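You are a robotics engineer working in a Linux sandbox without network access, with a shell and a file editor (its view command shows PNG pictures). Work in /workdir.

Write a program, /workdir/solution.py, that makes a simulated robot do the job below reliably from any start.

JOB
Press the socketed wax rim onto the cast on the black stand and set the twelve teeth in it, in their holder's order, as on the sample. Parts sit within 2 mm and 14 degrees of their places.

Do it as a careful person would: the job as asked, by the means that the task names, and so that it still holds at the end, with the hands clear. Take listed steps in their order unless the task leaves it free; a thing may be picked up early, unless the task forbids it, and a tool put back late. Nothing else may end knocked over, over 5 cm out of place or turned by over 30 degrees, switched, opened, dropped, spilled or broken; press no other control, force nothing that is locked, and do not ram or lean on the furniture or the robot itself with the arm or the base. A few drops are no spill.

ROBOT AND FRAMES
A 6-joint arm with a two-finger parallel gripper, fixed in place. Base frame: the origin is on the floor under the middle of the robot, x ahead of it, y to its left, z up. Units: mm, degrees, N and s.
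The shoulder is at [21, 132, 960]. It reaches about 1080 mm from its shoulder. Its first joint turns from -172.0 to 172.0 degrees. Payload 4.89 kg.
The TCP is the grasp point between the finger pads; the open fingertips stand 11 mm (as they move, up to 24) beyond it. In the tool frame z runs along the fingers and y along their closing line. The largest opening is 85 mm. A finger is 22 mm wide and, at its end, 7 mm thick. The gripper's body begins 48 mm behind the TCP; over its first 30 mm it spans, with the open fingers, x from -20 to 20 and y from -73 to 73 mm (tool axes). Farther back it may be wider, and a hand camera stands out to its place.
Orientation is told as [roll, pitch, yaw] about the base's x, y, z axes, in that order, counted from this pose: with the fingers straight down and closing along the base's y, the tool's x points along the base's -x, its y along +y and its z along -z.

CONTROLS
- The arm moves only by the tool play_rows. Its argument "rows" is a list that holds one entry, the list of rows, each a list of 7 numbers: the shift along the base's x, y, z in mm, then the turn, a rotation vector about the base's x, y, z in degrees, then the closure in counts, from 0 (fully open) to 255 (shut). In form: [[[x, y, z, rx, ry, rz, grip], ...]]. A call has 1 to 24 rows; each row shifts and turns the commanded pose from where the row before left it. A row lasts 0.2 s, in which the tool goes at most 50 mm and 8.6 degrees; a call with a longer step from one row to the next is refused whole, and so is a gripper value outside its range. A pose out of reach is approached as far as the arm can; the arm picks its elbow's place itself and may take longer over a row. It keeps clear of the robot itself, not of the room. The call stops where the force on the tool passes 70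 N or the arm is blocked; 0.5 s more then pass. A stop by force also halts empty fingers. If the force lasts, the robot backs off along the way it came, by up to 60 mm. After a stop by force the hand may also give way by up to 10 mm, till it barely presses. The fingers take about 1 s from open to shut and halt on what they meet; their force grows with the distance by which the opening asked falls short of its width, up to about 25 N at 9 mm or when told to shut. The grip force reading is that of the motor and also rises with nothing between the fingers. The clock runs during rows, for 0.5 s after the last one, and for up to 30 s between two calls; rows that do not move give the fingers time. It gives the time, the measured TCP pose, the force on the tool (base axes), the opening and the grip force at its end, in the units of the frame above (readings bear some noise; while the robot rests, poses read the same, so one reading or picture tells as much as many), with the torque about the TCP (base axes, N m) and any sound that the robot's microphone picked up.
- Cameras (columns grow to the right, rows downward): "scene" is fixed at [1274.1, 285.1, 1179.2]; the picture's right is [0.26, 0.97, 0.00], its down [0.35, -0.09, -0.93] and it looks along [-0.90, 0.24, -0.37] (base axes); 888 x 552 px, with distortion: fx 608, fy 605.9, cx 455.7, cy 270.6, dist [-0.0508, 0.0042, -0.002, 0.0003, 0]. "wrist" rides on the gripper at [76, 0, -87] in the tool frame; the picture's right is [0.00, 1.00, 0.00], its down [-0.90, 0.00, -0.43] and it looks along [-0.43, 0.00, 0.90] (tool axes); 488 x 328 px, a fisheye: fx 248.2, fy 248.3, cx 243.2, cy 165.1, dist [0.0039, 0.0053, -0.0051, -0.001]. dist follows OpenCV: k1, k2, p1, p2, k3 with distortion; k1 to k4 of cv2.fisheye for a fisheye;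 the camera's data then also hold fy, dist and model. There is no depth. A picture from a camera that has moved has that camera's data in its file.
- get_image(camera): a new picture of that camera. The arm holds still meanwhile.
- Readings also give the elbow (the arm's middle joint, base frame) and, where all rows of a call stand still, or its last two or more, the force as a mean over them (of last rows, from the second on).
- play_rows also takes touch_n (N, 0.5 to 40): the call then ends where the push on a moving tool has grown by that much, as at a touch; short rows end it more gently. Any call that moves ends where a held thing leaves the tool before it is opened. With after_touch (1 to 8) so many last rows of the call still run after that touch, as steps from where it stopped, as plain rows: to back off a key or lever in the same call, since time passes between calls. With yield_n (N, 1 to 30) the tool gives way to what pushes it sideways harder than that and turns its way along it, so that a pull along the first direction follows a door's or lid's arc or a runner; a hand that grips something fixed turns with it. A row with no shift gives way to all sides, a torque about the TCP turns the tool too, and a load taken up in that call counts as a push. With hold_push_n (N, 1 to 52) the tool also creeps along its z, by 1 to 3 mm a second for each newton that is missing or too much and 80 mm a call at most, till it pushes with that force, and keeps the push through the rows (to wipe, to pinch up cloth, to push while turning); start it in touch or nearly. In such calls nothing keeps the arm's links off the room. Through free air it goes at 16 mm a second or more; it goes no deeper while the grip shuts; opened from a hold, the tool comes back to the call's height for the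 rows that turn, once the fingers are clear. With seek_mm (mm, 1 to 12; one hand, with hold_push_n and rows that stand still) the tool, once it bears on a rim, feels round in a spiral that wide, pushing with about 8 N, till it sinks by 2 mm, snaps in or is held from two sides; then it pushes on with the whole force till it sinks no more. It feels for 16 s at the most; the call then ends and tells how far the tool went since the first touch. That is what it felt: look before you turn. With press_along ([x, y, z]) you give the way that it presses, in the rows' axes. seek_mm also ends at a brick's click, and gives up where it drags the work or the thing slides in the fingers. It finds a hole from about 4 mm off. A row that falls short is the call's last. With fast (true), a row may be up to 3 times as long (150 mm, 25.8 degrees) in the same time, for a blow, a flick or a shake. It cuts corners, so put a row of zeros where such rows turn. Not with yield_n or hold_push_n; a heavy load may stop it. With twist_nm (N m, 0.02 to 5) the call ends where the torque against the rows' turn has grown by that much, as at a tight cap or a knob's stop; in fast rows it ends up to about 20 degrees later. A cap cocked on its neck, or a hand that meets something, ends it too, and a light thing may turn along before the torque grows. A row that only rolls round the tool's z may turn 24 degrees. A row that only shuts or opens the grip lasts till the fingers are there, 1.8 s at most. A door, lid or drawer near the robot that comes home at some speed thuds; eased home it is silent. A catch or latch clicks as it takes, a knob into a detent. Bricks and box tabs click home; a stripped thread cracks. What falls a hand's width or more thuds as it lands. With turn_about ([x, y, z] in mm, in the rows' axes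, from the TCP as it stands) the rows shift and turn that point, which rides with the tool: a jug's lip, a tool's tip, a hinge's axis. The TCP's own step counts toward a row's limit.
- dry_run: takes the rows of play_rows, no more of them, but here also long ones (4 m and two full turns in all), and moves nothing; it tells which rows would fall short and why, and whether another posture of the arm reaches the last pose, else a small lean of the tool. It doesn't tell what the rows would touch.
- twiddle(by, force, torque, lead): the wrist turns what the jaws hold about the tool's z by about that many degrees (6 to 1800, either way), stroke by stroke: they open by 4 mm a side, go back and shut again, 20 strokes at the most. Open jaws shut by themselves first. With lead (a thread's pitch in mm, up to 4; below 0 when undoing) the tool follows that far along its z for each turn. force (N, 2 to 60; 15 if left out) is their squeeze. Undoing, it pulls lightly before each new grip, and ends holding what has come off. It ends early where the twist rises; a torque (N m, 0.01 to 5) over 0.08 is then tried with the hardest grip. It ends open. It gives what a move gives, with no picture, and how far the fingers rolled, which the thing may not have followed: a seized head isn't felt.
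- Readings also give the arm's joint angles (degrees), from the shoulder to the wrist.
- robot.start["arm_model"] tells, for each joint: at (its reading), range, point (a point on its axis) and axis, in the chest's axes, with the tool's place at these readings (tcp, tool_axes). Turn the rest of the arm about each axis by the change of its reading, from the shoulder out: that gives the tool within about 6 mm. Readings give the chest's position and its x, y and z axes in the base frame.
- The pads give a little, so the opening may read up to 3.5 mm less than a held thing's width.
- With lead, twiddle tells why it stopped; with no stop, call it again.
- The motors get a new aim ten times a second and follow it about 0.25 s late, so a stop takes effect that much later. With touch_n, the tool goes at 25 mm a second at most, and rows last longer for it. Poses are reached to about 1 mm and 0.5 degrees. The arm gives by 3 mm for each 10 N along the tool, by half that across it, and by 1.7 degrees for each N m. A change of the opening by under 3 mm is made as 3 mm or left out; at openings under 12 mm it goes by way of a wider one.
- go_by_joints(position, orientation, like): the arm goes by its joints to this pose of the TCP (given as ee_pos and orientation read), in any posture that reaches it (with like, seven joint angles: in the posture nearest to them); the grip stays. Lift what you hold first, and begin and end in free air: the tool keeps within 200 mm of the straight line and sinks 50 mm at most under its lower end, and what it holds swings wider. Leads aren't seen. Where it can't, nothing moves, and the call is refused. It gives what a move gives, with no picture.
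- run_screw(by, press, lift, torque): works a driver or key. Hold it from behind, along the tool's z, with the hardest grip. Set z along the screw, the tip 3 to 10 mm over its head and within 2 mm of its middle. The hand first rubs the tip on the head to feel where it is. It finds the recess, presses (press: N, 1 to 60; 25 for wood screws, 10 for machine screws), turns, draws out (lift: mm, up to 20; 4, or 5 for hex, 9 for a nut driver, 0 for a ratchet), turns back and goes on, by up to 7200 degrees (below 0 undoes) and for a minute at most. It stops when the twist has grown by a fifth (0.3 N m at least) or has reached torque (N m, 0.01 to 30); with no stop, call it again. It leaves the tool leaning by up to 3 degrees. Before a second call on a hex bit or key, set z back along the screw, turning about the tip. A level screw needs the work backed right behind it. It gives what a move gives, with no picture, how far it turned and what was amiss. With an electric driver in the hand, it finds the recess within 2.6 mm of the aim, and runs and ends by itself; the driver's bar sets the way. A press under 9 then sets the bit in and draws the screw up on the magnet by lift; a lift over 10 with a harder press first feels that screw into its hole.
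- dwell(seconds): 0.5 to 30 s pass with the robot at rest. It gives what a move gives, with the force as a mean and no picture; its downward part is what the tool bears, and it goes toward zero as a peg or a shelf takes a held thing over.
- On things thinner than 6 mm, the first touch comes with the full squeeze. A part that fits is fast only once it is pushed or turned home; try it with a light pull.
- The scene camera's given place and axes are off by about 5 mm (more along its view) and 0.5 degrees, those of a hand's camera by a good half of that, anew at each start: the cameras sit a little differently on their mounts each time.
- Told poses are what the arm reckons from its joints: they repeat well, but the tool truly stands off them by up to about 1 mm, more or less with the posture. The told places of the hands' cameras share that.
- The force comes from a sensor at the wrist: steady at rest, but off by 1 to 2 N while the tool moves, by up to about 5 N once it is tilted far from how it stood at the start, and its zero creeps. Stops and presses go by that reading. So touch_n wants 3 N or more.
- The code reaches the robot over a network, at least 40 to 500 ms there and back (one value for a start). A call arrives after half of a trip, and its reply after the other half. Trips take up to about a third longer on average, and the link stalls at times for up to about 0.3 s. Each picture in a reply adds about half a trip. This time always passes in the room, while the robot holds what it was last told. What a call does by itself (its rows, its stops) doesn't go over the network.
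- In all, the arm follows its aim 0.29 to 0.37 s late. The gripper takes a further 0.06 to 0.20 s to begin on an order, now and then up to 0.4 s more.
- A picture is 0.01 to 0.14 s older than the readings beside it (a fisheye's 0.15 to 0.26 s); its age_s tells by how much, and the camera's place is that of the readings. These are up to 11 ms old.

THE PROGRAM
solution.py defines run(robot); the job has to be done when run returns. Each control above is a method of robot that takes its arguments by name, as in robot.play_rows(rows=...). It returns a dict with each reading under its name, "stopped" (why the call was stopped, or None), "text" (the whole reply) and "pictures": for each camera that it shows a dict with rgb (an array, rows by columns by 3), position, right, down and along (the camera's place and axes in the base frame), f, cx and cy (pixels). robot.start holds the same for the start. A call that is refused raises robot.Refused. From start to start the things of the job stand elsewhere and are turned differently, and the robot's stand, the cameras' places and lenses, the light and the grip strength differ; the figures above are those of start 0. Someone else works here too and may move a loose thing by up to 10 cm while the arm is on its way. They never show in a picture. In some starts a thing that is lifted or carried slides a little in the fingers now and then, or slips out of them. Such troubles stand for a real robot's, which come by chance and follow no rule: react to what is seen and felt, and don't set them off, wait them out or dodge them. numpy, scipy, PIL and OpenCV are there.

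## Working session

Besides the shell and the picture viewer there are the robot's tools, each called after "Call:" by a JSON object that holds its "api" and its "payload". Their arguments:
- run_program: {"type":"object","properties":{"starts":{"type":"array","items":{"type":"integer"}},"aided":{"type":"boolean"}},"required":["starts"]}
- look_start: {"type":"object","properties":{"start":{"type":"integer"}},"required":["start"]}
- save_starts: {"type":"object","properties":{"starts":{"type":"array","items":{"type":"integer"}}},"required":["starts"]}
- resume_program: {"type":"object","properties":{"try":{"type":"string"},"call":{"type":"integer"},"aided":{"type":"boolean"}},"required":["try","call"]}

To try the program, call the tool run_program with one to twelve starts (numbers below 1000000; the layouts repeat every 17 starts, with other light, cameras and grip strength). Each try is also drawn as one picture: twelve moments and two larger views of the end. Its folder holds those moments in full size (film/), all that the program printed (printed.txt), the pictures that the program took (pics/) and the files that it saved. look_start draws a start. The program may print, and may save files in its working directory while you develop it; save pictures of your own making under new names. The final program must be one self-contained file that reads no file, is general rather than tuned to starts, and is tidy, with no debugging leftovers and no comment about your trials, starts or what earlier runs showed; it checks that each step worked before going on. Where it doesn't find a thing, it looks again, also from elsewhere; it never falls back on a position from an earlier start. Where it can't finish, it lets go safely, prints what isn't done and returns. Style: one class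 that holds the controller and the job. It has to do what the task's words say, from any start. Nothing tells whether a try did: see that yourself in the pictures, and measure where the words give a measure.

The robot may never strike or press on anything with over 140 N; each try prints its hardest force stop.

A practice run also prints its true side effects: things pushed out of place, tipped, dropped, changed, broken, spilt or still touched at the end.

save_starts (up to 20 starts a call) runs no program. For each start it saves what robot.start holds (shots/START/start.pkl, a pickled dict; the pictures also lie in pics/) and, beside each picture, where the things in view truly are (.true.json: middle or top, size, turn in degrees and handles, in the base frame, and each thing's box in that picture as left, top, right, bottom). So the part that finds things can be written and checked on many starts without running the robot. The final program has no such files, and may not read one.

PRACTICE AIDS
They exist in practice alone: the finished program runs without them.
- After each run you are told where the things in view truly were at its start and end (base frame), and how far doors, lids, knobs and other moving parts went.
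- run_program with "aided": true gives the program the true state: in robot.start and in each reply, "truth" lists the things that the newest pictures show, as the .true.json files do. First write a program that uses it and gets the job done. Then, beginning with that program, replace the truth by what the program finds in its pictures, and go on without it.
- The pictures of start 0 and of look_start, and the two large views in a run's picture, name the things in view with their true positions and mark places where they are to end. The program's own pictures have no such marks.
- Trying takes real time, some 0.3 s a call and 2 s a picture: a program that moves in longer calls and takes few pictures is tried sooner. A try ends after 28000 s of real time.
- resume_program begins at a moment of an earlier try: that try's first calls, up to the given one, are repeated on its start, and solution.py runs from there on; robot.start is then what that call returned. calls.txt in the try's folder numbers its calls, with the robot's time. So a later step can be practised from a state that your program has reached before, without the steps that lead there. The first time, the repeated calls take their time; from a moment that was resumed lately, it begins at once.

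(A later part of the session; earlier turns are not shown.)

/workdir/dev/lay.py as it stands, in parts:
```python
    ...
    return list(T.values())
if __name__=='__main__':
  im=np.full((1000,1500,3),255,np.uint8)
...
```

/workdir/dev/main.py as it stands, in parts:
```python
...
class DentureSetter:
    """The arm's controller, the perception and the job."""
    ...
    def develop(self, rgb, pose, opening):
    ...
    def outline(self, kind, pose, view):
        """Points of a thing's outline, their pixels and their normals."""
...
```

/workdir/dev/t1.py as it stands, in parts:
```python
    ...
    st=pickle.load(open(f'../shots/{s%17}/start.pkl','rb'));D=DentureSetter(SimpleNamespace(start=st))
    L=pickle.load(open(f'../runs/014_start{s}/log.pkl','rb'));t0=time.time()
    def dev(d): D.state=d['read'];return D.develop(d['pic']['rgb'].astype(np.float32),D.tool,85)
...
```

```bash
cd /workdir && cut -c1-190 runs/015_start1/trace.txt | head -215
```

```text
   0 find_bench
   2 take_stock
  14  measure <cast [532.96 384.3  780.  ] yaw -45.0 tilt 0.0> 5
  25   fit#0 <cast [535.91 385.88 779.44] yaw 53.4 tilt 0.0> (v16,v18,v20,v22,v25) misfit 0.33 d [0.67 2.07 1.18] [ 0.  -0.  -0.8] [ 74.43   1.52 -87.48]
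  25 seat_rim
  25  measure <rim [460.81 501.39 795.14] yaw -45.0 tilt 0.0> 3
  31   fit#1 <rim [464.08 505.33 795.3 ] yaw 128.2 tilt 0.0> (v27,v29,v31) misfit 0.10 d [ 0.12 -0.05  0.27] [-0.  0.  0.] 
  31  lay_rim [535.91 385.88 844.94] yaw 53.4 tilt 0.0
  31   take <rim [464.08 505.33 795.3 ] yaw 128.2 tilt 0.0> <grasp [471.08 481.76 814.62] yaw -130.0 tilt 180.0 op 20.0 cost 0.0>
  32    confirm <rim [464.08 505.33 795.3 ] yaw 128.2 tilt 0.0> (3,3,0.02,0.05,0.05,4)
  33     fit#2 <rim [464.02 504.77 795.3 ] yaw 128.1 tilt 0.1> (v33) misfit 0.14 d [-0.05 -0.56 -0.  ] [-0.   0.  -0.1] 
  36    feel_down 2.68
  37     -> False
  38      ~   [471.2, 480.8, 814.4] F [0.1, -0.3, 0.5] w 12.2 11.0
  40    fit#3 <rim [465.66 505.38 814.54] yaw 126.8 tilt 0.6> (v40) misfit 0.18 d [ 1.33  0.46 -0.26] [ 0.5  0.3 -1.3] 
  41   confirm <cast [535.91 385.88 779.44] yaw 53.4 tilt 0.0>
  42    fit#4 <cast [535.8  385.91 779.44] yaw 53.9 tilt 0.0> (v42) misfit 0.24 d [-0.11  0.03  0.  ] [0.  0.  0.5] 
  44   fit#5 <rim [535.52 385.87 865.03] yaw 53.7 tilt 0.0> (v44) misfit 0.22 d [-0.29  0.04  0.29] [-0.1  0.  -0.1] 
  45   feel_down 15
  46      ~ stopped in row 11: the force on the tool changed by as much   [514.5, 373.5, 866.6] F [-0.3, -0.2, 0.3] w 12.2 11.0
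  46    -> True
  46   let_go 7
  47      ~   [514.6, 373.5, 867.9] F [-0.2, -0.1, 0.2] w 19.5 0.1
  48  measure <rim [535.48 385.97 847.31] yaw 54.2 tilt 0.1> 2
  52   fit#6 <rim [535.33 386.18 846.36] yaw 53.9 tilt 0.0> (v50,v52) misfit 0.16 d [0.09 0.02 0.05] [-0.   0.  -0.1] 
  52  press_rim
  53   feel_down 16 1.50
  54      ~ stopped in row 10: the force on the tool changed by as much   [534.1, 386.6, 869.3] F [0.2, -0.3, 1.3] w 32.6 0.0
  54    -> True
  55     ~   [534.5, 386.9, 869.0] F [-1.9, -0.9, 9.8] w 33.3 0.6
  56     ~  ['heard: snap'] [534.3, 386.9, 867.7] F [-2.6, -1.8, 14.6] w 33.6 1.6
  57     ~   [534.4, 387.2, 867.5] F [-4.0, -2.1, 21.0] w 33.9 3.7
  58     ~ stopped in row 3: the held thing left the tool; the commande  [534.3, 387.0, 867.9] F [-0.4, -1.2, 2.2] w 32.3 0.1
  59  measure <rim [535.33 386.18 846.36] yaw 53.9 tilt 0.0> 7
  75   fit#7 <rim [535.31 386.33 845.08] yaw 53.8 tilt 0.0> (v61,v64,v66,v68,v71,v73,v75) misfit 0.19 d [ 0.27  0.03 -0.2 ] [-0.  -0.  -0.2] [ 75.04   1.59 -87.36]
  75 set_tooth 0
  75  choose 0
  75   inspect <None [440.05 639.65 779.44] yaw 0.0 tilt 0.0>
  81    recognise (v77,v79,v81) [440.05 639.65 787.44] {}
  81     -> (<wide incisor [440.39 639.59 780.39] yaw 61.4 tilt 0.1 m=0.12>,<premolar [440.32 639.62 781.01] yaw 150.1 tilt 1.4 m=0.51>)
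  81   inspect <None [403.13 547.66 779.39] yaw 0.0 tilt 0.0>
  87    recognise (v83,v85,v87) [403.13 547.66 787.39] {}
  87     -> (<canine [403.07 547.43 780.64] yaw 46.9 tilt 0.3 m=0.11>,<canine [403.08 547.53 780.58] yaw 134.0 tilt 0.4 m=0.31>)
  87   inspect <None [571.74 711.31 777.16] yaw 0.0 tilt 0.0>
  95    recognise (v89,v92,v95) [571.74 711.31 785.16] {}
  95     -> ()
  97    recognise (v89,v92,v95,v97) [571.74 711.31 785.16] {}
  97     -> ()
  97   inspect <None [376.53 513.67 779.45] yaw 0.0 tilt 0.0>
 103    recognise (v99,v101,v103) [376.53 513.67 787.45] {}
 103     -> (<premolar [376.77 513.66 780.68] yaw 14.9 tilt 0.2 m=0.12>,<canine [376.85 513.72 780.4 ] yaw 12.8 tilt 0.4 m=0.57>)
 103   inspect <None [438.28 428.91 779.9 ] yaw 0.0 tilt 0.0>
 109    recognise (v105,v107,v109) [438.28 428.91 787.9 ] {}
 109     -> (<canine [438.76 428.94 780.87] yaw 147.1 tilt 0.5 m=0.09>,<canine [438.62 428.78 781.02] yaw 41.4 tilt 0.3 m=0.28>)
 109   inspect <None [556.59 542.97 786.22] yaw 0.0 tilt 0.0>
 115    recognise (v111,v113,v115) [556.59 542.97 794.22] {}
 115     -> (<molar [556.47 543.43 788.28] yaw 2.1 tilt 0.0 m=0.17>,<molar [556.31 543.39 788.29] yaw 92.0 tilt 0.8 m=0.43>)
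 115   inspect <None [532.82 518.85 779.07] yaw 0.0 tilt 0.0>
 121    recognise (v117,v119,v121) [532.82 518.85 787.07] {}
 121     -> (<premolar [533.25 519.21 780.56] yaw 136.6 tilt 0.1 m=0.11>,<canine [533.37 519.09 780.15] yaw 133.0 tilt 0.8 m=0.59>)
 121   inspect <None [511.5  474.1  778.77] yaw 0.0 tilt 0.0>
 128    recognise (v123,v126,v128) [511.5  474.1  786.77] {}
 128     -> (<narrow incisor [511.76 474.18 780.38] yaw 107.2 tilt 0.6 m=0.19>,<narrow incisor [511.58 474.3  780.69] yaw 33.8 tilt 0.1 m=0.53>)
 128   inspect <None [538.43 484.02 779.11] yaw 0.0 tilt 0.0>
 134    recognise (v130,v132,v134) [538.43 484.02 787.11] {}
 134     -> (<premolar [538.76 484.32 780.46] yaw 119.6 tilt 0.4 m=0.16>,<canine [538.82 484.4  780.34] yaw 109.9 tilt 0.9 m=0.55>)
 134   inspect <None [501.76 437.63 771.9 ] yaw 0.0 tilt 0.0>
 138      ~   [527.3, 477.1, 835.1] F [-0.2, -0.4, 0.5] w 85.1 0.0
 142    recognise (v136,v139,v142) [501.76 437.63 779.9 ] {}
 142     -> (<narrow incisor [494.05 440.3  783.8 ] yaw 73.2 tilt 99.7 m=0.17>,<premolar [494.15 439.75 782.09] yaw 75.2 tilt 83.8 m=0.58>)
 142   inspect <None [562.11 462.37 779.04] yaw 0.0 tilt 0.0>
 149    recognise (v144,v147,v149) [562.11 462.37 787.04] {}
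 149     -> (<premolar [562.3  462.34 780.63] yaw 120.5 tilt 0.2 m=0.14>,<canine [562.27 462.37 780.37] yaw 107.5 tilt 0.4 m=0.54>)
 149   inspect <None [707.29 366.28 773.14] yaw 0.0 tilt 0.0>
 151      ~   [749.4, 320.7, 819.5] F [0.7, 0.4, 0.4] w 85.1 0.1
 157    recognise (v152,v155,v157) [707.29 366.28 781.14] {}
 157     -> ()
 159    recognise (v152,v155,v157,v159) [707.29 366.28 781.14] {}
 159     -> ()
 159   inspect <None [751.49 407.4  778.48] yaw 0.0 tilt 0.0>
 165    recognise (v161,v163,v165) [751.49 407.4  786.48] {}
 165     -> (<molar [751.59 407.93 780.27] yaw 26.0 tilt 0.2 m=0.13>,<molar [751.54 407.76 780.24] yaw 116.9 tilt 0.6 m=0.34>)
 165   -> (<molar [556.47 543.43 788.28] yaw 2.1 tilt 0.0>,(0.00,<grasp [564.76 543.74 818.28] yaw -177.9 tilt 0.0 op 17.8 cost 0.0>,[23.45 12.1  -4.8 ] yaw -100.2 tilt 0.0))
 165  take <molar [556.47 543.43 788.28] yaw 2.1 tilt 0.0> <grasp [564.76 543.74 818.28] yaw -177.9 tilt 0.0 op 17.8 cost 0.0>
 166   confirm <molar [556.47 543.43 788.28] yaw 2.1 tilt 0.0> (3,3,0.02,0.05,0.05,0.50)
 167    fit#8 <molar [556.34 543.48 788.28] yaw 2.1 tilt 0.0> (v167) misfit 0.14 d [-0.13  0.05 -0.  ] [ 0. -0.  0.] 
 169   feel_down 1.72
 170    -> False
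 171     ~   [564.2, 543.8, 818.3] F [0.3, -0.5, 0.4] w 10.9 17.8
 173   fit#9 <molar [555.84 543.08 808.06] yaw 2.2 tilt 1.4> (v173) misfit 0.35 d [-0.45 -0.38 -0.01] [ 0.2 -1.2  0. ] 
 173  lower [23.45 12.1  -4.8 ] yaw -100.2 tilt 0.0
 174   line_up [23.45 12.1   2.  ] yaw -100.2 tilt 0.0
 175    fit#10 <molar [539.61 412.17 860.16] yaw -46.4 tilt 0.8> (v175) misfit 0.27 d [ 0.05 -0.04 -0.01] [ 0.4 -0.4 -0. ] 
 175    fit#11 <rim [534.99 385.9  845.08] yaw 53.7 tilt 0.0> (v175) misfit 0.18 d [-0.32 -0.42  0.  ] [-0.  -0.  -0.1] 
 177    fit#12 <molar [539.55 412.34 847.26] yaw -46.3 tilt 0.3> (v177) misfit 0.26 d [-0.06 -0.03 -0.01] [-0.8  0.6  0. ] 
 177    fit#13 <rim [535.3  386.2  845.08] yaw 53.7 tilt 0.0> (v177) misfit 0.20 d [0.31 0.3  0.  ] [-0.  0. -0.] 
 177   feel_down 9.47 0.70
 178      ~ stopped in row 13: the force on the tool changed by as much   [545.9, 406.3, 870.6] F [0.6, -0.6, 0.6] w 10.9 18.0
 178    -> True
 178   let_go
 179      ~   [545.9, 406.3, 870.6] F [0.5, -0.4, 0.5] w 14.4 0.1
 180  sits_well <molar [539.45 412.54 840.76] yaw -46.3 tilt 0.3> 0
 184   fit#14 <rim [535.2  386.43 845.07] yaw 53.8 tilt 0.0> (v182,v184) misfit 0.19 d [-0.1   0.23 -0.02] [0.  0.  0.1] 
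 184   fit#15 <molar [539.13 412.55 840.99] yaw 133.4 tilt 0.4> (v182,v184) misfit 0.14 d [-0.17  0.05  0.72] [ 0.2  0.3 -0.1] 
 184   -> True
 184 set_tooth 1
 184  choose 1
 184   -> (<premolar [376.77 513.66 780.68] yaw 14.9 tilt 0.2>,(0.00,<grasp [384.76 515.77 810.68] yaw -165.1 tilt 0.0 op 16.3 cost 0.0>,[21.41  3.03 -4.8 ] yaw -105.6 tilt 0.0))
 184  take <premolar [376.77 513.66 780.68] yaw 14.9 tilt 0.2> <grasp [384.76 515.77 810.68] yaw -165.1 tilt 0.0 op 16.3 cost 0.0>
 185   confirm <premolar [376.77 513.66 780.68] yaw 14.9 tilt 0.2> (3,3,0.02,0.05,0.05,0.50)
 186    fit#16 <premolar [376.87 513.78 780.68] yaw 14.9 tilt 0.2> (v186) misfit 0.03 d [ 0.1   0.12 -0.  ] [-0. -0.  0.] 
 188   feel_down 2.52
 189    -> False
 190     ~   [385.0, 515.6, 810.3] F [0.6, -0.4, 0.8] w 9.3 20.9
 192   fit#17 <premolar [376.56 512.93 801.05] yaw 14.9 tilt 0.7> (v192) misfit 0.23 d [-0.24 -0.25 -0.01] [ 0.2 -0.3 -0. ] 
 192  lower [21.41  3.03 -4.8 ] yaw -105.6 tilt 0.0
 193   line_up [21.41  3.03  2.  ] yaw -105.6 tilt 0.0
 194    fit#18 <premolar [546.11 405.45 860.14] yaw -51.7 tilt 2.0> (v194) misfit 0.28 d [ 0.1   0.02 -0.01] [ 0.7 -1.8  0. ] 
 194    fit#19 <rim [535.21 386.35 845.06] yaw 53.6 tilt 0.0> (v194) misfit 0.16 d [ 0.01 -0.08 -0.  ] [ 0.  -0.  -0.2] 
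 196    fit#20 <premolar [545.19 405.72 846.53] yaw -51.7 tilt 2.4> (v196) misfit 0.37 d [ 0.08  0.07 -0.  ] [ 0.3 -0.3 -0. ] 
 196    fit#21 <rim [534.96 386.23 845.06] yaw 53.7 tilt 0.0> (v196) misfit 0.15 d [-0.26 -0.13  0.  ] [-0.   0.   0.1] 
 198    fit#22 <premolar [545.26 405.59 846.64] yaw -51.6 tilt 2.1> (v198) misfit 0.38 d [ 0.07  0.05 -0.01] [-0. -0. -0.] 
 198    fit#23 <rim [535.03 386.25 845.07] yaw 53.8 tilt 0.0> (v198) misfit 0.18 d [0.08 0.03 0.  ] [-0.  -0.   0.1] 
 200    fit#24 <premolar [544.98 405.18 846.61] yaw -51.6 tilt 1.5> (v200) misfit 0.38 d [-0.08 -0.01 -0.  ] [-0.2  0.5 -0. ] 
 200    fit#25 <rim [534.96 386.26 845.07] yaw 53.7 tilt 0.0> (v200) misfit 0.19 d [-0.08  0.01  0.  ] [-0.  0. -0.] 
 202    fit#26 <premolar [545.21 405.16 846.28] yaw -51.6 tilt 3.0> (v202) misfit 0.38 d [ 0.15  0.03 -0.01] [ 0.7 -1.   0. ] 
 202    fit#27 <rim [535.03 386.29 845.07] yaw 53.7 tilt 0.0> (v202) misfit 0.19 d [0.07 0.04 0.  ] [-0.  0.  0.] 
 204    fit#28 <premolar [545.28 405.45 846.32] yaw -51.7 tilt 4.0> (v204) misfit 0.38 d [ 0.1   0.13 -0.01] [ 0.6 -0.6  0. ] 
 204    fit#29 <rim [535.01 386.24 845.07] yaw 53.7 tilt 0.0> (v204) misfit 0.20 d [-0.02 -0.06  0.  ] [ 0.  0. -0.] 
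 206    fit#30 <premolar [545.38 405.27 847.33] yaw -52.2 tilt 0.3> (v206) misfit 0.40 d [-0.12 -0.07  0.01] [ 0.   0.2 -0. ] 
 206    fit#31 <rim [535.18 386.18 845.07] yaw 53.6 tilt 0.0> (v206) misfit 0.20 d [ 0.18 -0.06  0.  ] [-0.   0.  -0.1] 
 206   feel_down 9.57 0.70
 207      ~ stopped in row 11: the force on the tool changed by as much   [552.4, 399.5, 870.7] F [0.2, -0.7, 0.8] w 9.3 21.8
 207    -> True
 207   let_go
 208      ~   [552.5, 399.5, 870.6] F [0.2, -0.6, 0.4] w 14.1 0.1
 209  sits_well <premolar [545.27 405.46 841.23] yaw -52.1 tilt 0.3> 1
 213   fit#32 <rim [535.33 386.58 845.05] yaw 53.8 tilt 0.0> (v211,v213) misfit 0.17 d [ 0.15  0.4  -0.02] [ 0.  -0.   0.3] 
 213   fit#33 <premolar [545.36 405.59 841.09] yaw 128.2 tilt 1.7> (v211,v213) misfit 0.12 d [-0.16 -0.06  0.84] [-0.3 -1.7 -0.1] 
 213   -> True
 213 set_tooth 2
 213  choose 2
 213   -> (<premolar [562.3  462.34 780.63] yaw 120.5 tilt 0.2>,(0.00,<grasp [558.09 469.52 810.63] yaw -59.5 tilt 0.0 op 16.3 cost 0.0>,[19.06 -4.2  -4.8 ] yaw -111.0 tilt 0.0))
 213  take <premolar [562.3  462.34 780.63] yaw 120.5 tilt 0.2> <grasp [558.09 469.52 810.63] yaw -59.5 tilt 0.0 op 16.3 cost 0.0>
 214   confirm <premolar [562.3  462.34 780.63] yaw 120.5 tilt 0.2> (3,3,0.02,0.05,0.05,0.50)
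 215    fit#34 <premolar [562.81 462.84 780.63] yaw 120.5 tilt 0.2> (v215) misfit 0.16 d [0.51 0.5  0.  ] [ 0. -0.  0.] 
 217   feel_down 1.97
 218    -> False
 219     ~   [558.4, 470.2, 810.8] F [0.4, -0.5, 0.4] w 9.3 18.5
 221   fit#35 <premolar [563.04 462.84 800.52] yaw 120.5 tilt 1.1> (v221) misfit 0.37 d [ 0.1   0.04 -0.01] [ 0.6  1.  -0. ] 
 221  lower [19.06 -4.2  -4.8 ] yaw -111.0 tilt 0.0
 223   line_up [19.06 -4.2   2.  ] yaw -111.0 tilt 0.0
 224    fit#36 <premolar [549.08 400.66 860.35] yaw -56.8 tilt 1.4> (v224) misfit 0.32 d [ 0.07 -0.12 -0.01] [-1.5 -0.   0. ] 
 224    fit#37 <rim [535.06 386.3  845.05] yaw 53.5 tilt 0.0> (v224) misfit 0.16 d [-0.27 -0.28 -0.  ] [ 0.   0.  -0.4] 
 226    fit#38 <premolar [549.85 399.62 846.95] yaw -56.9 tilt 1.3> (v226) misfit 0.38 d [ 0.11  0.09 -0.  ] [ 0.3 -0.4 -0. ] 
 226    fit#39 <rim [535.1  386.41 845.05] yaw 53.6 tilt 0.0> (v226) misfit 0.18 d [0.04 0.11 0.  ] [-0.   0.   0.1] 
 228    fit#40 <premolar [549.67 399.16 846.98] yaw -56.9 tilt 1.8> (v228) misfit 0.39 d [-0.03  0.02 -0.  ] [-0.1  0.1  0. ] 
 228    fit#41 <rim [535.07 386.45 845.05] yaw 53.7 tilt 0.0> (v228) misfit 0.19 d [-0.03  0.04 -0.  ] [-0.  0.  0.] 
 230    fit#42 <premolar [549.75 399.11 847.08] yaw -56.9 tilt 1.8> (v230) misfit 0.35 d [-0.03 -0.05 -0.  ] [ 0.1 -0.   0. ] 
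 230    fit#43 <rim [535.13 386.42 845.05] yaw 53.7 tilt 0.0> (v230) misfit 0.19 d [ 0.07 -0.02  0.  ] [-0.   0.   0.1] 
 232    fit#44 <premolar [549.85 399.25 847.12] yaw -56.9 tilt 1.4> (v232) misfit 0.36 d [ 0.02 -0.01 -0.01] [-0.1  0.   0. ] 
 232    fit#45 <rim [535.16 386.4  845.05] yaw 53.7 tilt 0.0> (v232) misfit 0.18 d [ 0.03 -0.03  0.  ] [-0.   0.  -0.1] 
 232   feel_down 9.37 0.70
 233      ~ stopped in row 12: the force on the tool changed by as much   [554.9, 391.8, 871.4] F [0.3, -0.3, 0.5] w 9.3 19.0
 233    -> True
 233   let_go
 234      ~   [554.9, 391.8, 871.4] F [0.1, -0.4, 0.2] w 12.8 0.0
 235  sits_well <premolar [549.75 399.05 841.32] yaw -56.9 tilt 1.4> 2
 239   fit#46 <rim [535.27 386.39 845.05] yaw 53.9 tilt 0.0> (v237,v239) misfit 0.15 d [ 0.1 -0.  -0. ] [ 0.  -0.   0.2] 
 239   fit#47 <premolar [549.52 399.05 841.38] yaw 120.3 tilt 2.0> (v237,v239) misfit 0.13 d [-0.37 -0.26  1.14] [-2.  -0.1 -2.6] 
 239   -> True
 239 set_tooth 3
 239  choose 3
 239   -> (<canine [438.76 428.94 780.87] yaw 147.1 tilt 0.5>,(0.00,<grasp [431.79 433.38 810.87] yaw -32.9 tilt 0.0 op 15.0 cost 0.0>,[ 15.68 -11.47  -4.8 ] yaw -119.0 tilt 0.0))
 239  take <canine [438.76 428.94 780.87] yaw 147.1 tilt 0.5> <grasp [431.79 433.38 810.87] yaw -32.9 tilt 0.0 op 15.0 cost 0.0>
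 241   confirm <canine [438.76 428.94 780.87] yaw 147.1 tilt 0.5> (3,3,0.02,0.05,0.05,0.50)
 242    fit#48 <canine [439.   429.12 780.87] yaw 147.1 tilt 0.5> (v242) misfit 0.11 d [0.24 0.18 0.  ] [-0. -0. -0.] 
 244   feel_down 2.03
 245    -> False
 246     ~   [432.3, 433.9, 811.0] F [0.2, -0.7, 0.1] w 7.7 21.4
 248   fit#49 <canine [439.38 429.7  800.26] yaw 147.0 tilt 3.3> (v248) misfit 0.37 d [ 0.24 -0.09 -0.01] [ 0.2  3.3 -0.1] 
 248  lower [ 15.68 -11.47  -4.8 ] yaw -119.0 tilt 0.0
 250   line_up [ 15.68 -11.47   2.  ] yaw -119.0 tilt 0.0
 251    fit#50 <canine [554.36 390.62 860.24] yaw -65.3 tilt 0.5> (v251) misfit 0.28 d [ 0.14 -0.08 -0.01] [-0.   0.5  0. ] 
 251    fit#51 <rim [535.43 386.59 845.05] yaw 53.2 tilt 0.0> (v251) misfit 0.18 d [0.17 0.19 0.  ] [-0.   0.  -0.7] 
 253    fit#52 <canine [553.78 392.3  847.24] yaw -65.5 tilt 0.4> (v253) misfit 0.23 d [-0.06 -0.01 -0.  ] [-0.  -0.2  0. ] 
 253    fit#53 <rim [535.04 386.36 845.05] yaw 53.4 tilt 0.0> (v253) misfit 0.23 d [-0.39 -0.23 -0.  ] [0.  0.  0.2] 
 255    fit#54 <canine [553.81 392.12 847.29] yaw -65.5 tilt 0.7> (v255) misfit 0.25 d [ 0.   -0.08 -0.01] [-0.  -0.4 -0. ] 
 255    fit#55 <rim [535.05 386.44 845.05] yaw 53.5 tilt 0.0> (v255) misfit 0.25 d [ 0.01  0.08 -0.  ] [0.  0.  0.1] 
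 257    fit#56 <canine [553.63 392.18 847.34] yaw -65.4 tilt 1.3> (v257) misfit 0.25 d [-0.02  0.01 -0.  ] [-0.4  0.3  0. ] 
 257    fit#57 <rim [535.05 386.41 845.05] yaw 53.6 tilt 0.0> (v257) misfit 0.23 d [-0.   -0.02 -0.  ] [ 0.  -0.   0.1] 
 257   feel_down 9.59 0.70
 258      ~ stopped in row 12: the force on the tool changed by as much   [558.8, 383.6, 870.7] F [0.2, -0.7, 0.0] w 7.7 21.8
 258    -> True
 258   let_go
 259      ~   [558.8, 383.6, 870.7] F [0.1, -0.8, -0.1] w 11.5 0.1
 260  sits_well <canine [553.63 392.08 841.04] yaw -65.4 tilt 1.3> 3
 264   fit#58 <rim [535.51 386.27 845.04] yaw 53.8 tilt 0.0> (v262,v264) misfit 0.15 d [ 0.46 -0.15 -0.  ] [ 0.  -0.   0.2] 
 264   fit#59 <canine [554.13 392.41 841.15] yaw 115.0 tilt 1.1> (v262,v264) misfit 0.08 d [0.1  0.25 0.91] [ 0.9 -0.6  0.1] 
 264   -> True
 264 set_tooth 4
 264  choose 4
 264   -> (<narrow incisor [494.05 440.3  783.8 ] yaw 73.2 tilt 99.7>,None)
 264  move_to_open <narrow incisor [494.05 440.3  783.8 ] yaw 73.2 tilt 99.7> 4
 264   take <narrow incisor [494.05 440.3  783.8 ] yaw 73.2 tilt 99.7> <grasp [494.8  439.77 804.18] yaw -16.8 tilt 0.0 op 13.6 cost 4.7>
 266    confirm <narrow incisor [494.05 440.3  783.8 ] yaw 73.2 tilt 99.7> (3,3,0.02,0.05,0.05,0.50)
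 267     fit#60 <narrow incisor [494.5  440.39 783.8 ] yaw 73.3 tilt 99.7> (v267) misfit 0.16 d [0.45 0.1  0.  ] [-0.   0.   0.1] 
 269    feel_down 5.72
 270       ~ stopped in row 6: the force on the tool changed by as much a  [495.1, 440.5, 803.8] F [0.0, -0.8, 0.6] w 13.4 0.3
 270     -> True
 271      ~   [495.0, 440.5, 803.8] F [-0.1, -0.8, 0.4] w 6.4 26.6
 273    fit#61 <narrow incisor [494.93 441.19 803.9 ] yaw 73.3 tilt 100.1> (v273) misfit 0.48 d [-0.32  0.48  0.  ] [-0.8  0.7 -0.1] 
 273   set_down [438.42 481.82 783.71] yaw -16.8 tilt 99.7
 274    feel_down 16 1.50
 275       ~ stopped in row 10: the force on the tool changed by as much   [437.3, 480.7, 803.6] F [0.2, -0.6, 0.3] w 6.4 27.1
```

```bash
cd /workdir && cut -c1-170 runs/015_start1/trace.txt | sed -n 216,300p | grep -v '<rim'; cat > dev/sf.py <<'E'
"""show fits: sf.py run i j k ..."""
from main import *
import pickle,sys,glob
np.set_printoptions(suppress=True,precision=2,linewidth=170)
class Run:
    def __init__(s,name):
        s.dir=sorted(glob.glob(f'/workdir/runs/{name}'+('' if 'start' in name else '*')))[-1];s.L=pickle.load(open(s.dir+'/log.pkl','rb'))
        s.D=DentureSetter(SimpleNamespace(start=s.L['start']));s.V={v['n']:v for v in s.L['views']};s.D.bench=s.L['bench'];s.D.ground=s.L['ground'].astype(np.float32)
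    def rgb(s,n): return cv2.imread(glob.glob(f'{s.dir}/pics/{n:03d}_wrist.*g')[0])[:,:,::-1]
    def view(s,n):
        v=s.V[n];s.D.white=v['white'];s.D.eye=v['eye'];w=s.D.develop(s.rgb(n).astype(np.float32),v['pose'],v['opening']);w.n=n;return w
    def setup(s,i):
        f=s.L['fits'][i];V=[s.view(n) for n in f['views']];D=s.D;D.eye=f['eye'];D.rim=SimpleNamespace(kind='rim',pose=f['rim']);D.rim_fast=f['fast']
        D.seated={i:SimpleNamespace(kind=k,pose=p) for i,(k,p) in enumerate(f['others'])};return f,V
    def draw(s,v,things,size=320,half=None,label=''):
        U=[s.D.outline(k,p,v)[1] for k,p in things];u=U[0];c=(u.min(0)+u.max(0))/2;half=half or max(32,np.ptp(u,axis=0).max()*.6);k=size/2/half
        M=np.array([[k,0,size/2-k*c[0]],[0,k,size/2-k*c[1]]]);im=cv2.warpAffine(s.rgb(v.n)[:,:,::-1].copy(),M,(size,size),flags=cv2.INTER_CUBIC)
        for u,col in zip(U,[(255,60,0),(0,255,0),(0,255,255)]):
            for p in (u-c)*k+size/2: cv2.circle(im,tuple(np.round(p).astype(int)),0 if len(u)>500 else 1,col,-1)
        cv2.putText(im,f'{label} v{v.n}',(2,12),0,.45,(0,255,255));return im
def sheet(ims,w=5,name='a'):
    ims=ims+[ims[0]*0]*(-len(ims)%w);cv2.imwrite(f'/workdir/v/{name}.png',np.vstack([np.hstack(ims[i:i+w]) for i in range(0,len(ims),w)]))
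if __name__=='__main__':
    R=Run(sys.argv[1]);ims=[]
    if sys.argv[2]=='v': sheet([R.rgb(int(n))[:,:,::-1] for n in sys.argv[3:]],3);sys.exit()
    for i in sys.argv[2:]:
        f,V=R.setup(int(i));ims+=[R.draw(v,[(f['kind'],f['pose'])],label=f"#{i} {f['misfit']:.2f}") for v in V]
    sheet(ims)
E
cd dev; ls ../runs/015_start1/pics | wc -l; python sf.py 015 9 17 20 35 38 49 52 61 15 47
```

```text
 275     -> True
 275    let_go 6
 276       ~   [437.3, 480.7, 803.8] F [0.0, -0.6, 0.5] w 12.2 0.0
 277   inspect <narrow incisor [438.46 481.18 783.61] yaw -16.7 tilt 99.9>
 283    recognise (v279,v281,v283) [435.94 473.71 782.24] {}
 283     -> (<narrow incisor [437.94 481.64 783.52] yaw -13.9 tilt 100.7 m=0.16>,<premolar [437.51 481.48 781.67] yaw -14.7 tilt 80.9 m=0.57>)
 283  choose 4
 283   -> (<narrow incisor [437.94 481.64 783.52] yaw -13.9 tilt 100.7>,(13.59,<grasp [432.88 463.09 804.84] yaw 76.1 tilt 135.0 op 13.6 cost 4.1>,[-24.8  22.    0. ] yaw
 283  take <narrow incisor [437.94 481.64 783.52] yaw -13.9 tilt 100.7> <grasp [432.88 463.09 804.84] yaw 76.1 tilt 135.0 op 13.6 cost 4.1>
 285   confirm <narrow incisor [437.94 481.64 783.52] yaw -13.9 tilt 100.7> (3,3,0.02,0.05,0.05,0.50)
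 286    fit#62 <narrow incisor [437.49 481.79 783.52] yaw -14.0 tilt 100.7> (v286) misfit 0.23 d [-0.44  0.16  0.  ] [ 0.   0.  -0.1] 
 288   feel_down 5.86
 289      ~ stopped in row 4: the force on the tool changed by as much a  [432.5, 463.4, 804.4] F [-0.5, -0.6, 0.6] w 14.1 0.1
 289    -> True
 290     ~   [432.5, 463.3, 804.4] F [-0.4, -0.7, 0.0] w 6.4 26.5
 292   fit#63 <narrow incisor [437.54 481.92 803.49] yaw -14.4 tilt 100.5> (v292) misfit 0.57 d [0.06 0.15 0.17] [-0.3 -0.2 -0.4] 
 292  lower [-24.8  22.    0. ] yaw 10.0 tilt 0.0
 294     ~   [479.3, 384.2, 875.5] F [0.7, 0.6, 0.0] w 6.4 26.4
 294   line_up [-24.8  22.    2. ] yaw 10.0 tilt 0.0
 295    fit#64 <narrow incisor [502.88 378.36 860.89] yaw 64.3 tilt 0.7> (v295) misfit 0.52 d [ 0.29 -0.21  0.49] [0.4 0.7 0.3] 
 297    fit#66 <narrow incisor [503.02 379.23 846.98] yaw 64.2 tilt 0.8> (v297) misfit 0.51 d [ 0.04 -0.13  0.09] [-0.   0.2 -0.1] 
 299    fit#68 <narrow incisor [504.38 376.71 846.84] yaw 63.7 tilt 1.0> (v299) misfit 0.54 d [-0.04 -0.12 -0.03] [-0.3  0.3 -0.5] 
 301    fit#70 <narrow incisor [502.44 373.9  846.64] yaw 63.7 tilt 1.2> (v301) misfit 0.51 d [-0.04  0.09 -0.11] [ 0.1  0.2 -0. ] 
 303    fit#72 <narrow incisor [503.49 377.28 847.97] yaw 64.5 tilt 1.4> (v303) misfit 0.57 d [0.15 0.18 0.13] [0.6 0.1 0.8] 
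 305    fit#74 <narrow incisor [504.74 377.84 847.14] yaw 64.9 tilt 1.8> (v305) misfit 0.49 d [ 0.05 -0.04  0.07] [0.3 0.2 0.4] 
 306      ~ stopped in row 2: the force on the tool changed by as much a  [481.3, 381.7, 861.5] F [0.0, 0.5, 0.1] w 6.4 26.7
 307    fit#76 <narrow incisor [505.03 375.9  846.99] yaw 65.4 tilt 2.1> (v307) misfit 0.55 d [-0.01  0.06 -0.05] [0.4 0.2 0.5] 
 308      ~ stopped in row 2: the force on the tool changed by as much a  [481.3, 381.7, 861.8] F [0.2, 0.6, -0.5] w 6.4 26.6
 308   feel_down 4.74 0.70
 309      ~ stopped in row 5: the force on the tool changed by as much a  [480.8, 382.2, 860.6] F [0.6, 0.7, 0.3] w 6.4 26.5
 309    -> True
 309   let_go
 310      ~   [480.8, 382.2, 860.6] F [0.4, 0.5, -0.2] w 9.9 0.1
 311  measure_raised <narrow incisor [504.54 376.44 846.09] yaw 65.5 tilt 2.1> [-24.8  22.    0. ] yaw 10.0 tilt 0.0
 317   fit#78 <narrow incisor [504.37 377.06 846.08] yaw 60.0 tilt 0.1> (v313,v315,v317) misfit 0.18 d [-0.71  4.58  1.05] [ 0.  -0.  -7.4] 
 317   fit#79 <narrow incisor [504.37 377.06 846.08] yaw 59.9 tilt 0.1> (v313,v315,v317) misfit 0.18 d [ 0.  0. -0.] [-0.  0. -0.] 
 317  choose 4
 317   -> (<narrow incisor [504.37 377.06 846.08] yaw 59.9 tilt 0.1>,(0.00,<grasp [508.52 384.23 876.08] yaw -120.1 tilt 0.0 op 12.8 cost 0.0>,[ 11.22 -17.93  -4.8 ] yaw 
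 317  take <narrow incisor [504.37 377.06 846.08] yaw 59.9 tilt 0.1> <grasp [508.52 384.23 876.08] yaw -120.1 tilt 0.0 op 12.8 cost 0.0>
 318   confirm <narrow incisor [504.37 377.06 846.08] yaw 59.9 tilt 0.1> (3,3,0.02,0.05,0.05,0.50)
 319    fit#80 <narrow incisor [504.65 377.12 846.08] yaw 60.0 tilt 0.1> (v319) misfit 0.40 d [ 0.29  0.06 -0.  ] [ 0. -0.  0.] 
 321   feel_down 1.92
 322    -> False
 323     ~   [508.8, 384.4, 875.8] F [0.1, -0.4, -0.2] w 5.1 25.1
 325   fit#81 <narrow incisor [503.07 374.87 866.47] yaw 60.1 tilt 2.2> (v325) misfit 0.55 d [-1.14 -2.17 -0.01] [-1.9 -1.1  0.1] 
 325  lower [ 11.22 -17.93  -4.8 ] yaw -131.6 tilt 0.0
 326   line_up [ 11.22 -17.93   2.  ] yaw -131.6 tilt 0.0
 327    fit#82 <narrow incisor [557.81 378.6  860.3 ] yaw -74.4 tilt 2.9> (v327) misfit 0.47 d [ 0.26 -1.71  0.03] [-0.8 -2.8 -0.1] 
 329    fit#84 <narrow incisor [556.61 384.98 847.01] yaw -78.0 tilt 0.6> (v329) misfit 0.35 d [ 0.29  0.15 -0.01] [-0.2 -0.5 -0. ] 
 331    fit#86 <narrow incisor [556.22 384.93 846.88] yaw -78.0 tilt 0.9> (v331) misfit 0.36 d [-0.06  0.03 -0.  ] [-0.1 -0.3 -0. ] 
 333    fit#88 <narrow incisor [556.18 384.82 846.91] yaw -78.0 tilt 0.9> (v333) misfit 0.36 d [ 0.09 -0.08 -0.01] [-0.1 -0.4 -0. ] 
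 333   feel_down 9.17 0.70
 334      ~ stopped in row 8: the force on the tool changed by as much a  [559.0, 376.3, 872.4] F [0.5, 0.3, -0.4] w 4.8 25.4
 334    -> True
 334   let_go
 335      ~   [559.0, 376.3, 872.5] F [0.5, -0.2, -0.1] w 8.0 0.1
 336  sits_well <narrow incisor [556.18 385.22 842.71] yaw -78.0 tilt 0.9> 4
 340   fit#91 <narrow incisor [556.34 384.65 840.98] yaw 102.1 tilt 1.3> (v338,v340) misfit 0.12 d [-0.33 -0.14  0.73] [-0.1  1.3 -0.2] 
 340   -> True
 340 set_tooth 5
 340  choose 5
 340   -> (<wide incisor [440.39 639.59 780.39] yaw 61.4 tilt 0.1>,(0.00,<grasp [444.39 646.86 810.39] yaw -118.6 tilt 0.0 op 13.5 cost 0.0>,[  4.68 -23.04  -4.8 ] yaw -1
 340  take <wide incisor [440.39 639.59 780.39] yaw 61.4 tilt 0.1> <grasp [444.39 646.86 810.39] yaw -118.6 tilt 0.0 op 13.5 cost 0.0>
 341   confirm <wide incisor [440.39 639.59 780.39] yaw 61.4 tilt 0.1> (3,3,0.02,0.05,0.05,0.50)
 342    fit#92 <wide incisor [440.5  639.55 780.39] yaw 61.4 tilt 0.1> (v342) misfit 0.13 d [ 0.11 -0.05 -0.  ] [ 0. -0.  0.] 
 347   feel_down 1.71
 348    -> False
 349     ~   [444.3, 647.6, 809.9] F [0.5, -0.4, -0.4] w 5.8 26.2
 351   fit#93 <wide incisor [440.16 639.74 801.38] yaw 61.4 tilt 2.1> (v351) misfit 0.29 d [ 0.14 -0.07 -0.01] [ 2. -0. -0.] 
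 351  lower [  4.68 -23.04  -4.8 ] yaw -155.7 tilt 0.0
 353   line_up [  4.68 -23.04   2.  ] yaw -155.7 tilt 0.0
 354    fit#94 <wide incisor [557.97 376.6  859.76] yaw -101.8 tilt 1.5> (v354) misfit 0.38 d [ 0.   -0.08 -0.01] [-1.4 -0.5 -0. ] 
282Traceback (most recent call last):
  File "/workdir/dev/sf.py", line 27, in <module>
    f,V=R.setup(int(i));ims+=[R.draw(v,[(f['kind'],f['pose'])],label=f"#{i} {f['misfit']:.2f}") for v in V]
        ~~~~~~~^^^^^^^^
  File "/workdir/dev/sf.py", line 13, in setup
    f=s.L['fits'][i];V=[s.view(n) for n in f['views']];D=s.D;D.eye=f['eye'];D.rim=SimpleNamespace(kind='rim',pose=f['rim']);D.rim_fast=f['fast']
                        ~~~~~~^^^
  File "/workdir/dev/sf.py", line 11, in view
    v=s.V[n];s.D.white=v['white'];s.D.eye=v['eye'];w=s.D.develop(s.rgb(n).astype(np.float32),v['pose'],v['opening']);w.n=n;return w
                                                                 ~~~~~^^^
  File "/workdir/dev/sf.py", line 9, in rgb
    def rgb(s,n): return cv2.imread(glob.glob(f'{s.dir}/pics/{n:03d}_wrist.*g')[0])[:,:,::-1]
                                    ~~~~~~~~~~~~~~~~~~~~~~~~~~~~~~~~~~~~~~~~~~~^^^
IndexError: list index out of range
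```

```bash
cd /workdir && ls runs/015_start1/pics | head -12; grep -c get_image runs/015_start1/calls.txt; grep get_image runs/015_start1/calls.txt | head -4; du -sh runs/015_start1; df -h . | tail -1
```

```text
000_scene.json
000_scene.png
000_wrist.json
000_wrist.png
002_wrist.json
002_wrist.png
005_wrist.json
005_wrist.png
007_wrist.json
007_wrist.png
010_wrist.json
010_wrist.png
139
2 3.6 s get_image
4 7.3 s get_image
6 10.0 s get_image
8 12.8 s get_image
45M	runs/015_start1
/dev/vda        252G  1.9G   80G   3% /
```

```bash
cd /workdir/dev && python - <<'E'
s=open('sf.py').read()
s=s.replace("""    def rgb(s,n): return cv2.imread(glob.glob(f'{s.dir}/pics/{n:03d}_wrist.*g')[0])[:,:,::-1]""","""    def rgb(s,n):
        F=sorted(glob.glob(f'{s.dir}/pics/*_wrist.png'),key=lambda f:int(f.split('/')[-1].split('_')[0]));return cv2.imread(F[list(s.V).index(n)-len(s.V)])[:,:,::-1]""")
open('sf.py','w').write(s)
E
python sf.py 015 9 17 20 35 38 49 52 61 63 66 80 81 82 84 93 15 47
```

```text
(no output)
```

View /workdir/v/a.png

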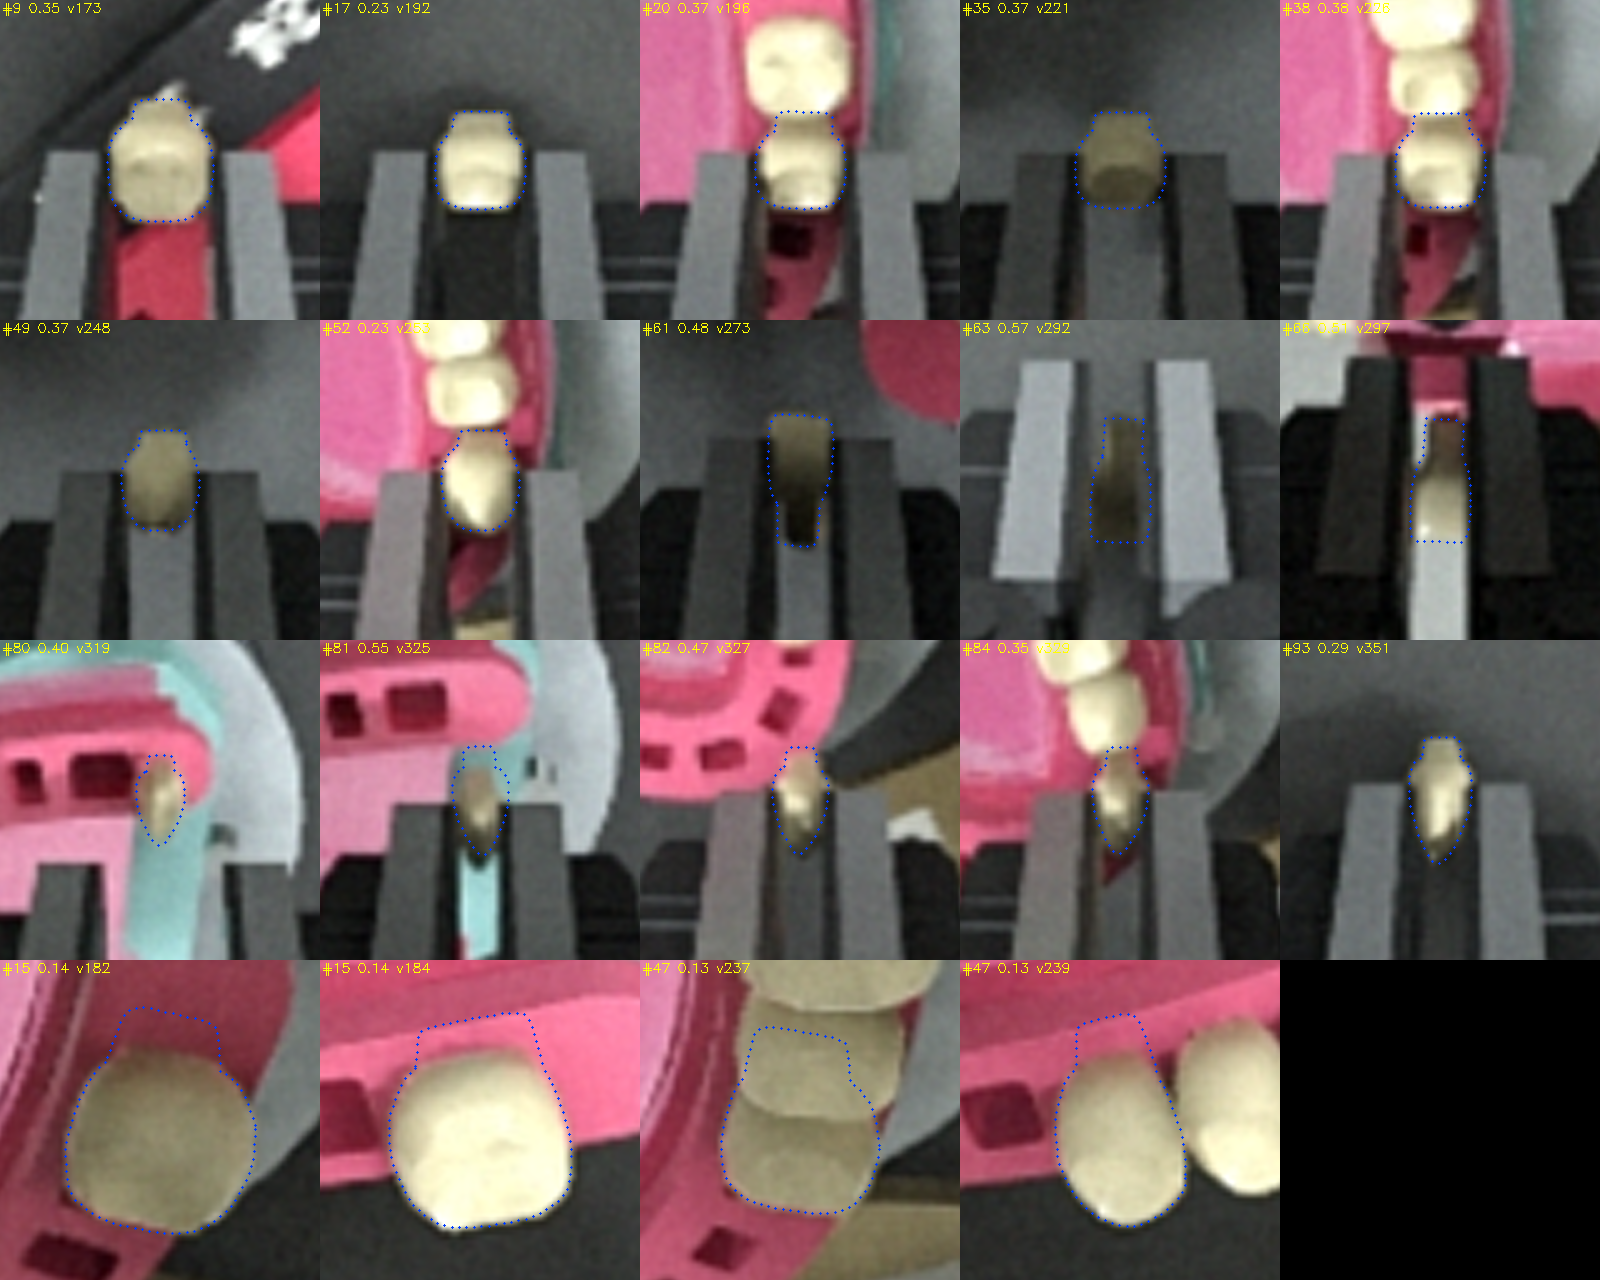

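```bash
cd /workdir/dev && grep -E 'fit#(65|67|69|71|73|75|77|83|85) ' ../runs/015_start1/trace.txt | cut -c1-170; python sf.py 015 65 67 69 71 73 83 11 13 5 4
```

```text
 295    fit#65 <rim [535.78 385.68 845.04] yaw 53.2 tilt 0.0> (v295) misfit 0.42 d [ 0.27 -0.59 -0.  ] [ 0.  -0.  -0.7] 
 297    fit#67 <rim [535.98 383.37 845.04] yaw 53.7 tilt 0.0> (v297) misfit 0.57 d [ 0.2  -2.31  0.  ] [-0.  -0.   0.6] 
 299    fit#69 <rim [535.21 381.29 845.04] yaw 53.4 tilt 0.0> (v299) misfit 0.53 d [-0.77 -2.08 -0.  ] [ 0.  -0.  -0.3] 
 301    fit#71 <rim [535.98 382.75 845.04] yaw 52.3 tilt 0.1> (v301) misfit 0.59 d [ 0.78  1.46 -0.  ] [ 0.  -0.  -1.2] 
 303    fit#73 <rim [536.73 385.5  845.04] yaw 54.3 tilt 0.1> (v303) misfit 0.68 d [0.75 2.75 0.  ] [-0. -0.  2.] 
 305    fit#75 <rim [537.82 383.13 845.05] yaw 56.8 tilt 0.1> (v305) misfit 0.63 d [ 1.09 -2.37  0.  ] [0.  0.  2.6] 
 307    fit#77 <rim [536.98 381.48 845.05] yaw 57.3 tilt 0.1> (v307) misfit 0.55 d [-0.84 -1.65 -0.  ] [0.  0.  0.5] 
 327    fit#83 <rim [535.   386.07 845.05] yaw 53.7 tilt 0.1> (v327) misfit 0.15 d [-1.98  4.59  0.  ] [-0.   0.  -3.6] 
 329    fit#85 <rim [535.03 386.33 845.05] yaw 53.6 tilt 0.1> (v329) misfit 0.27 d [0.03 0.25 0.  ] [-0.   0.  -0.1] 
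```

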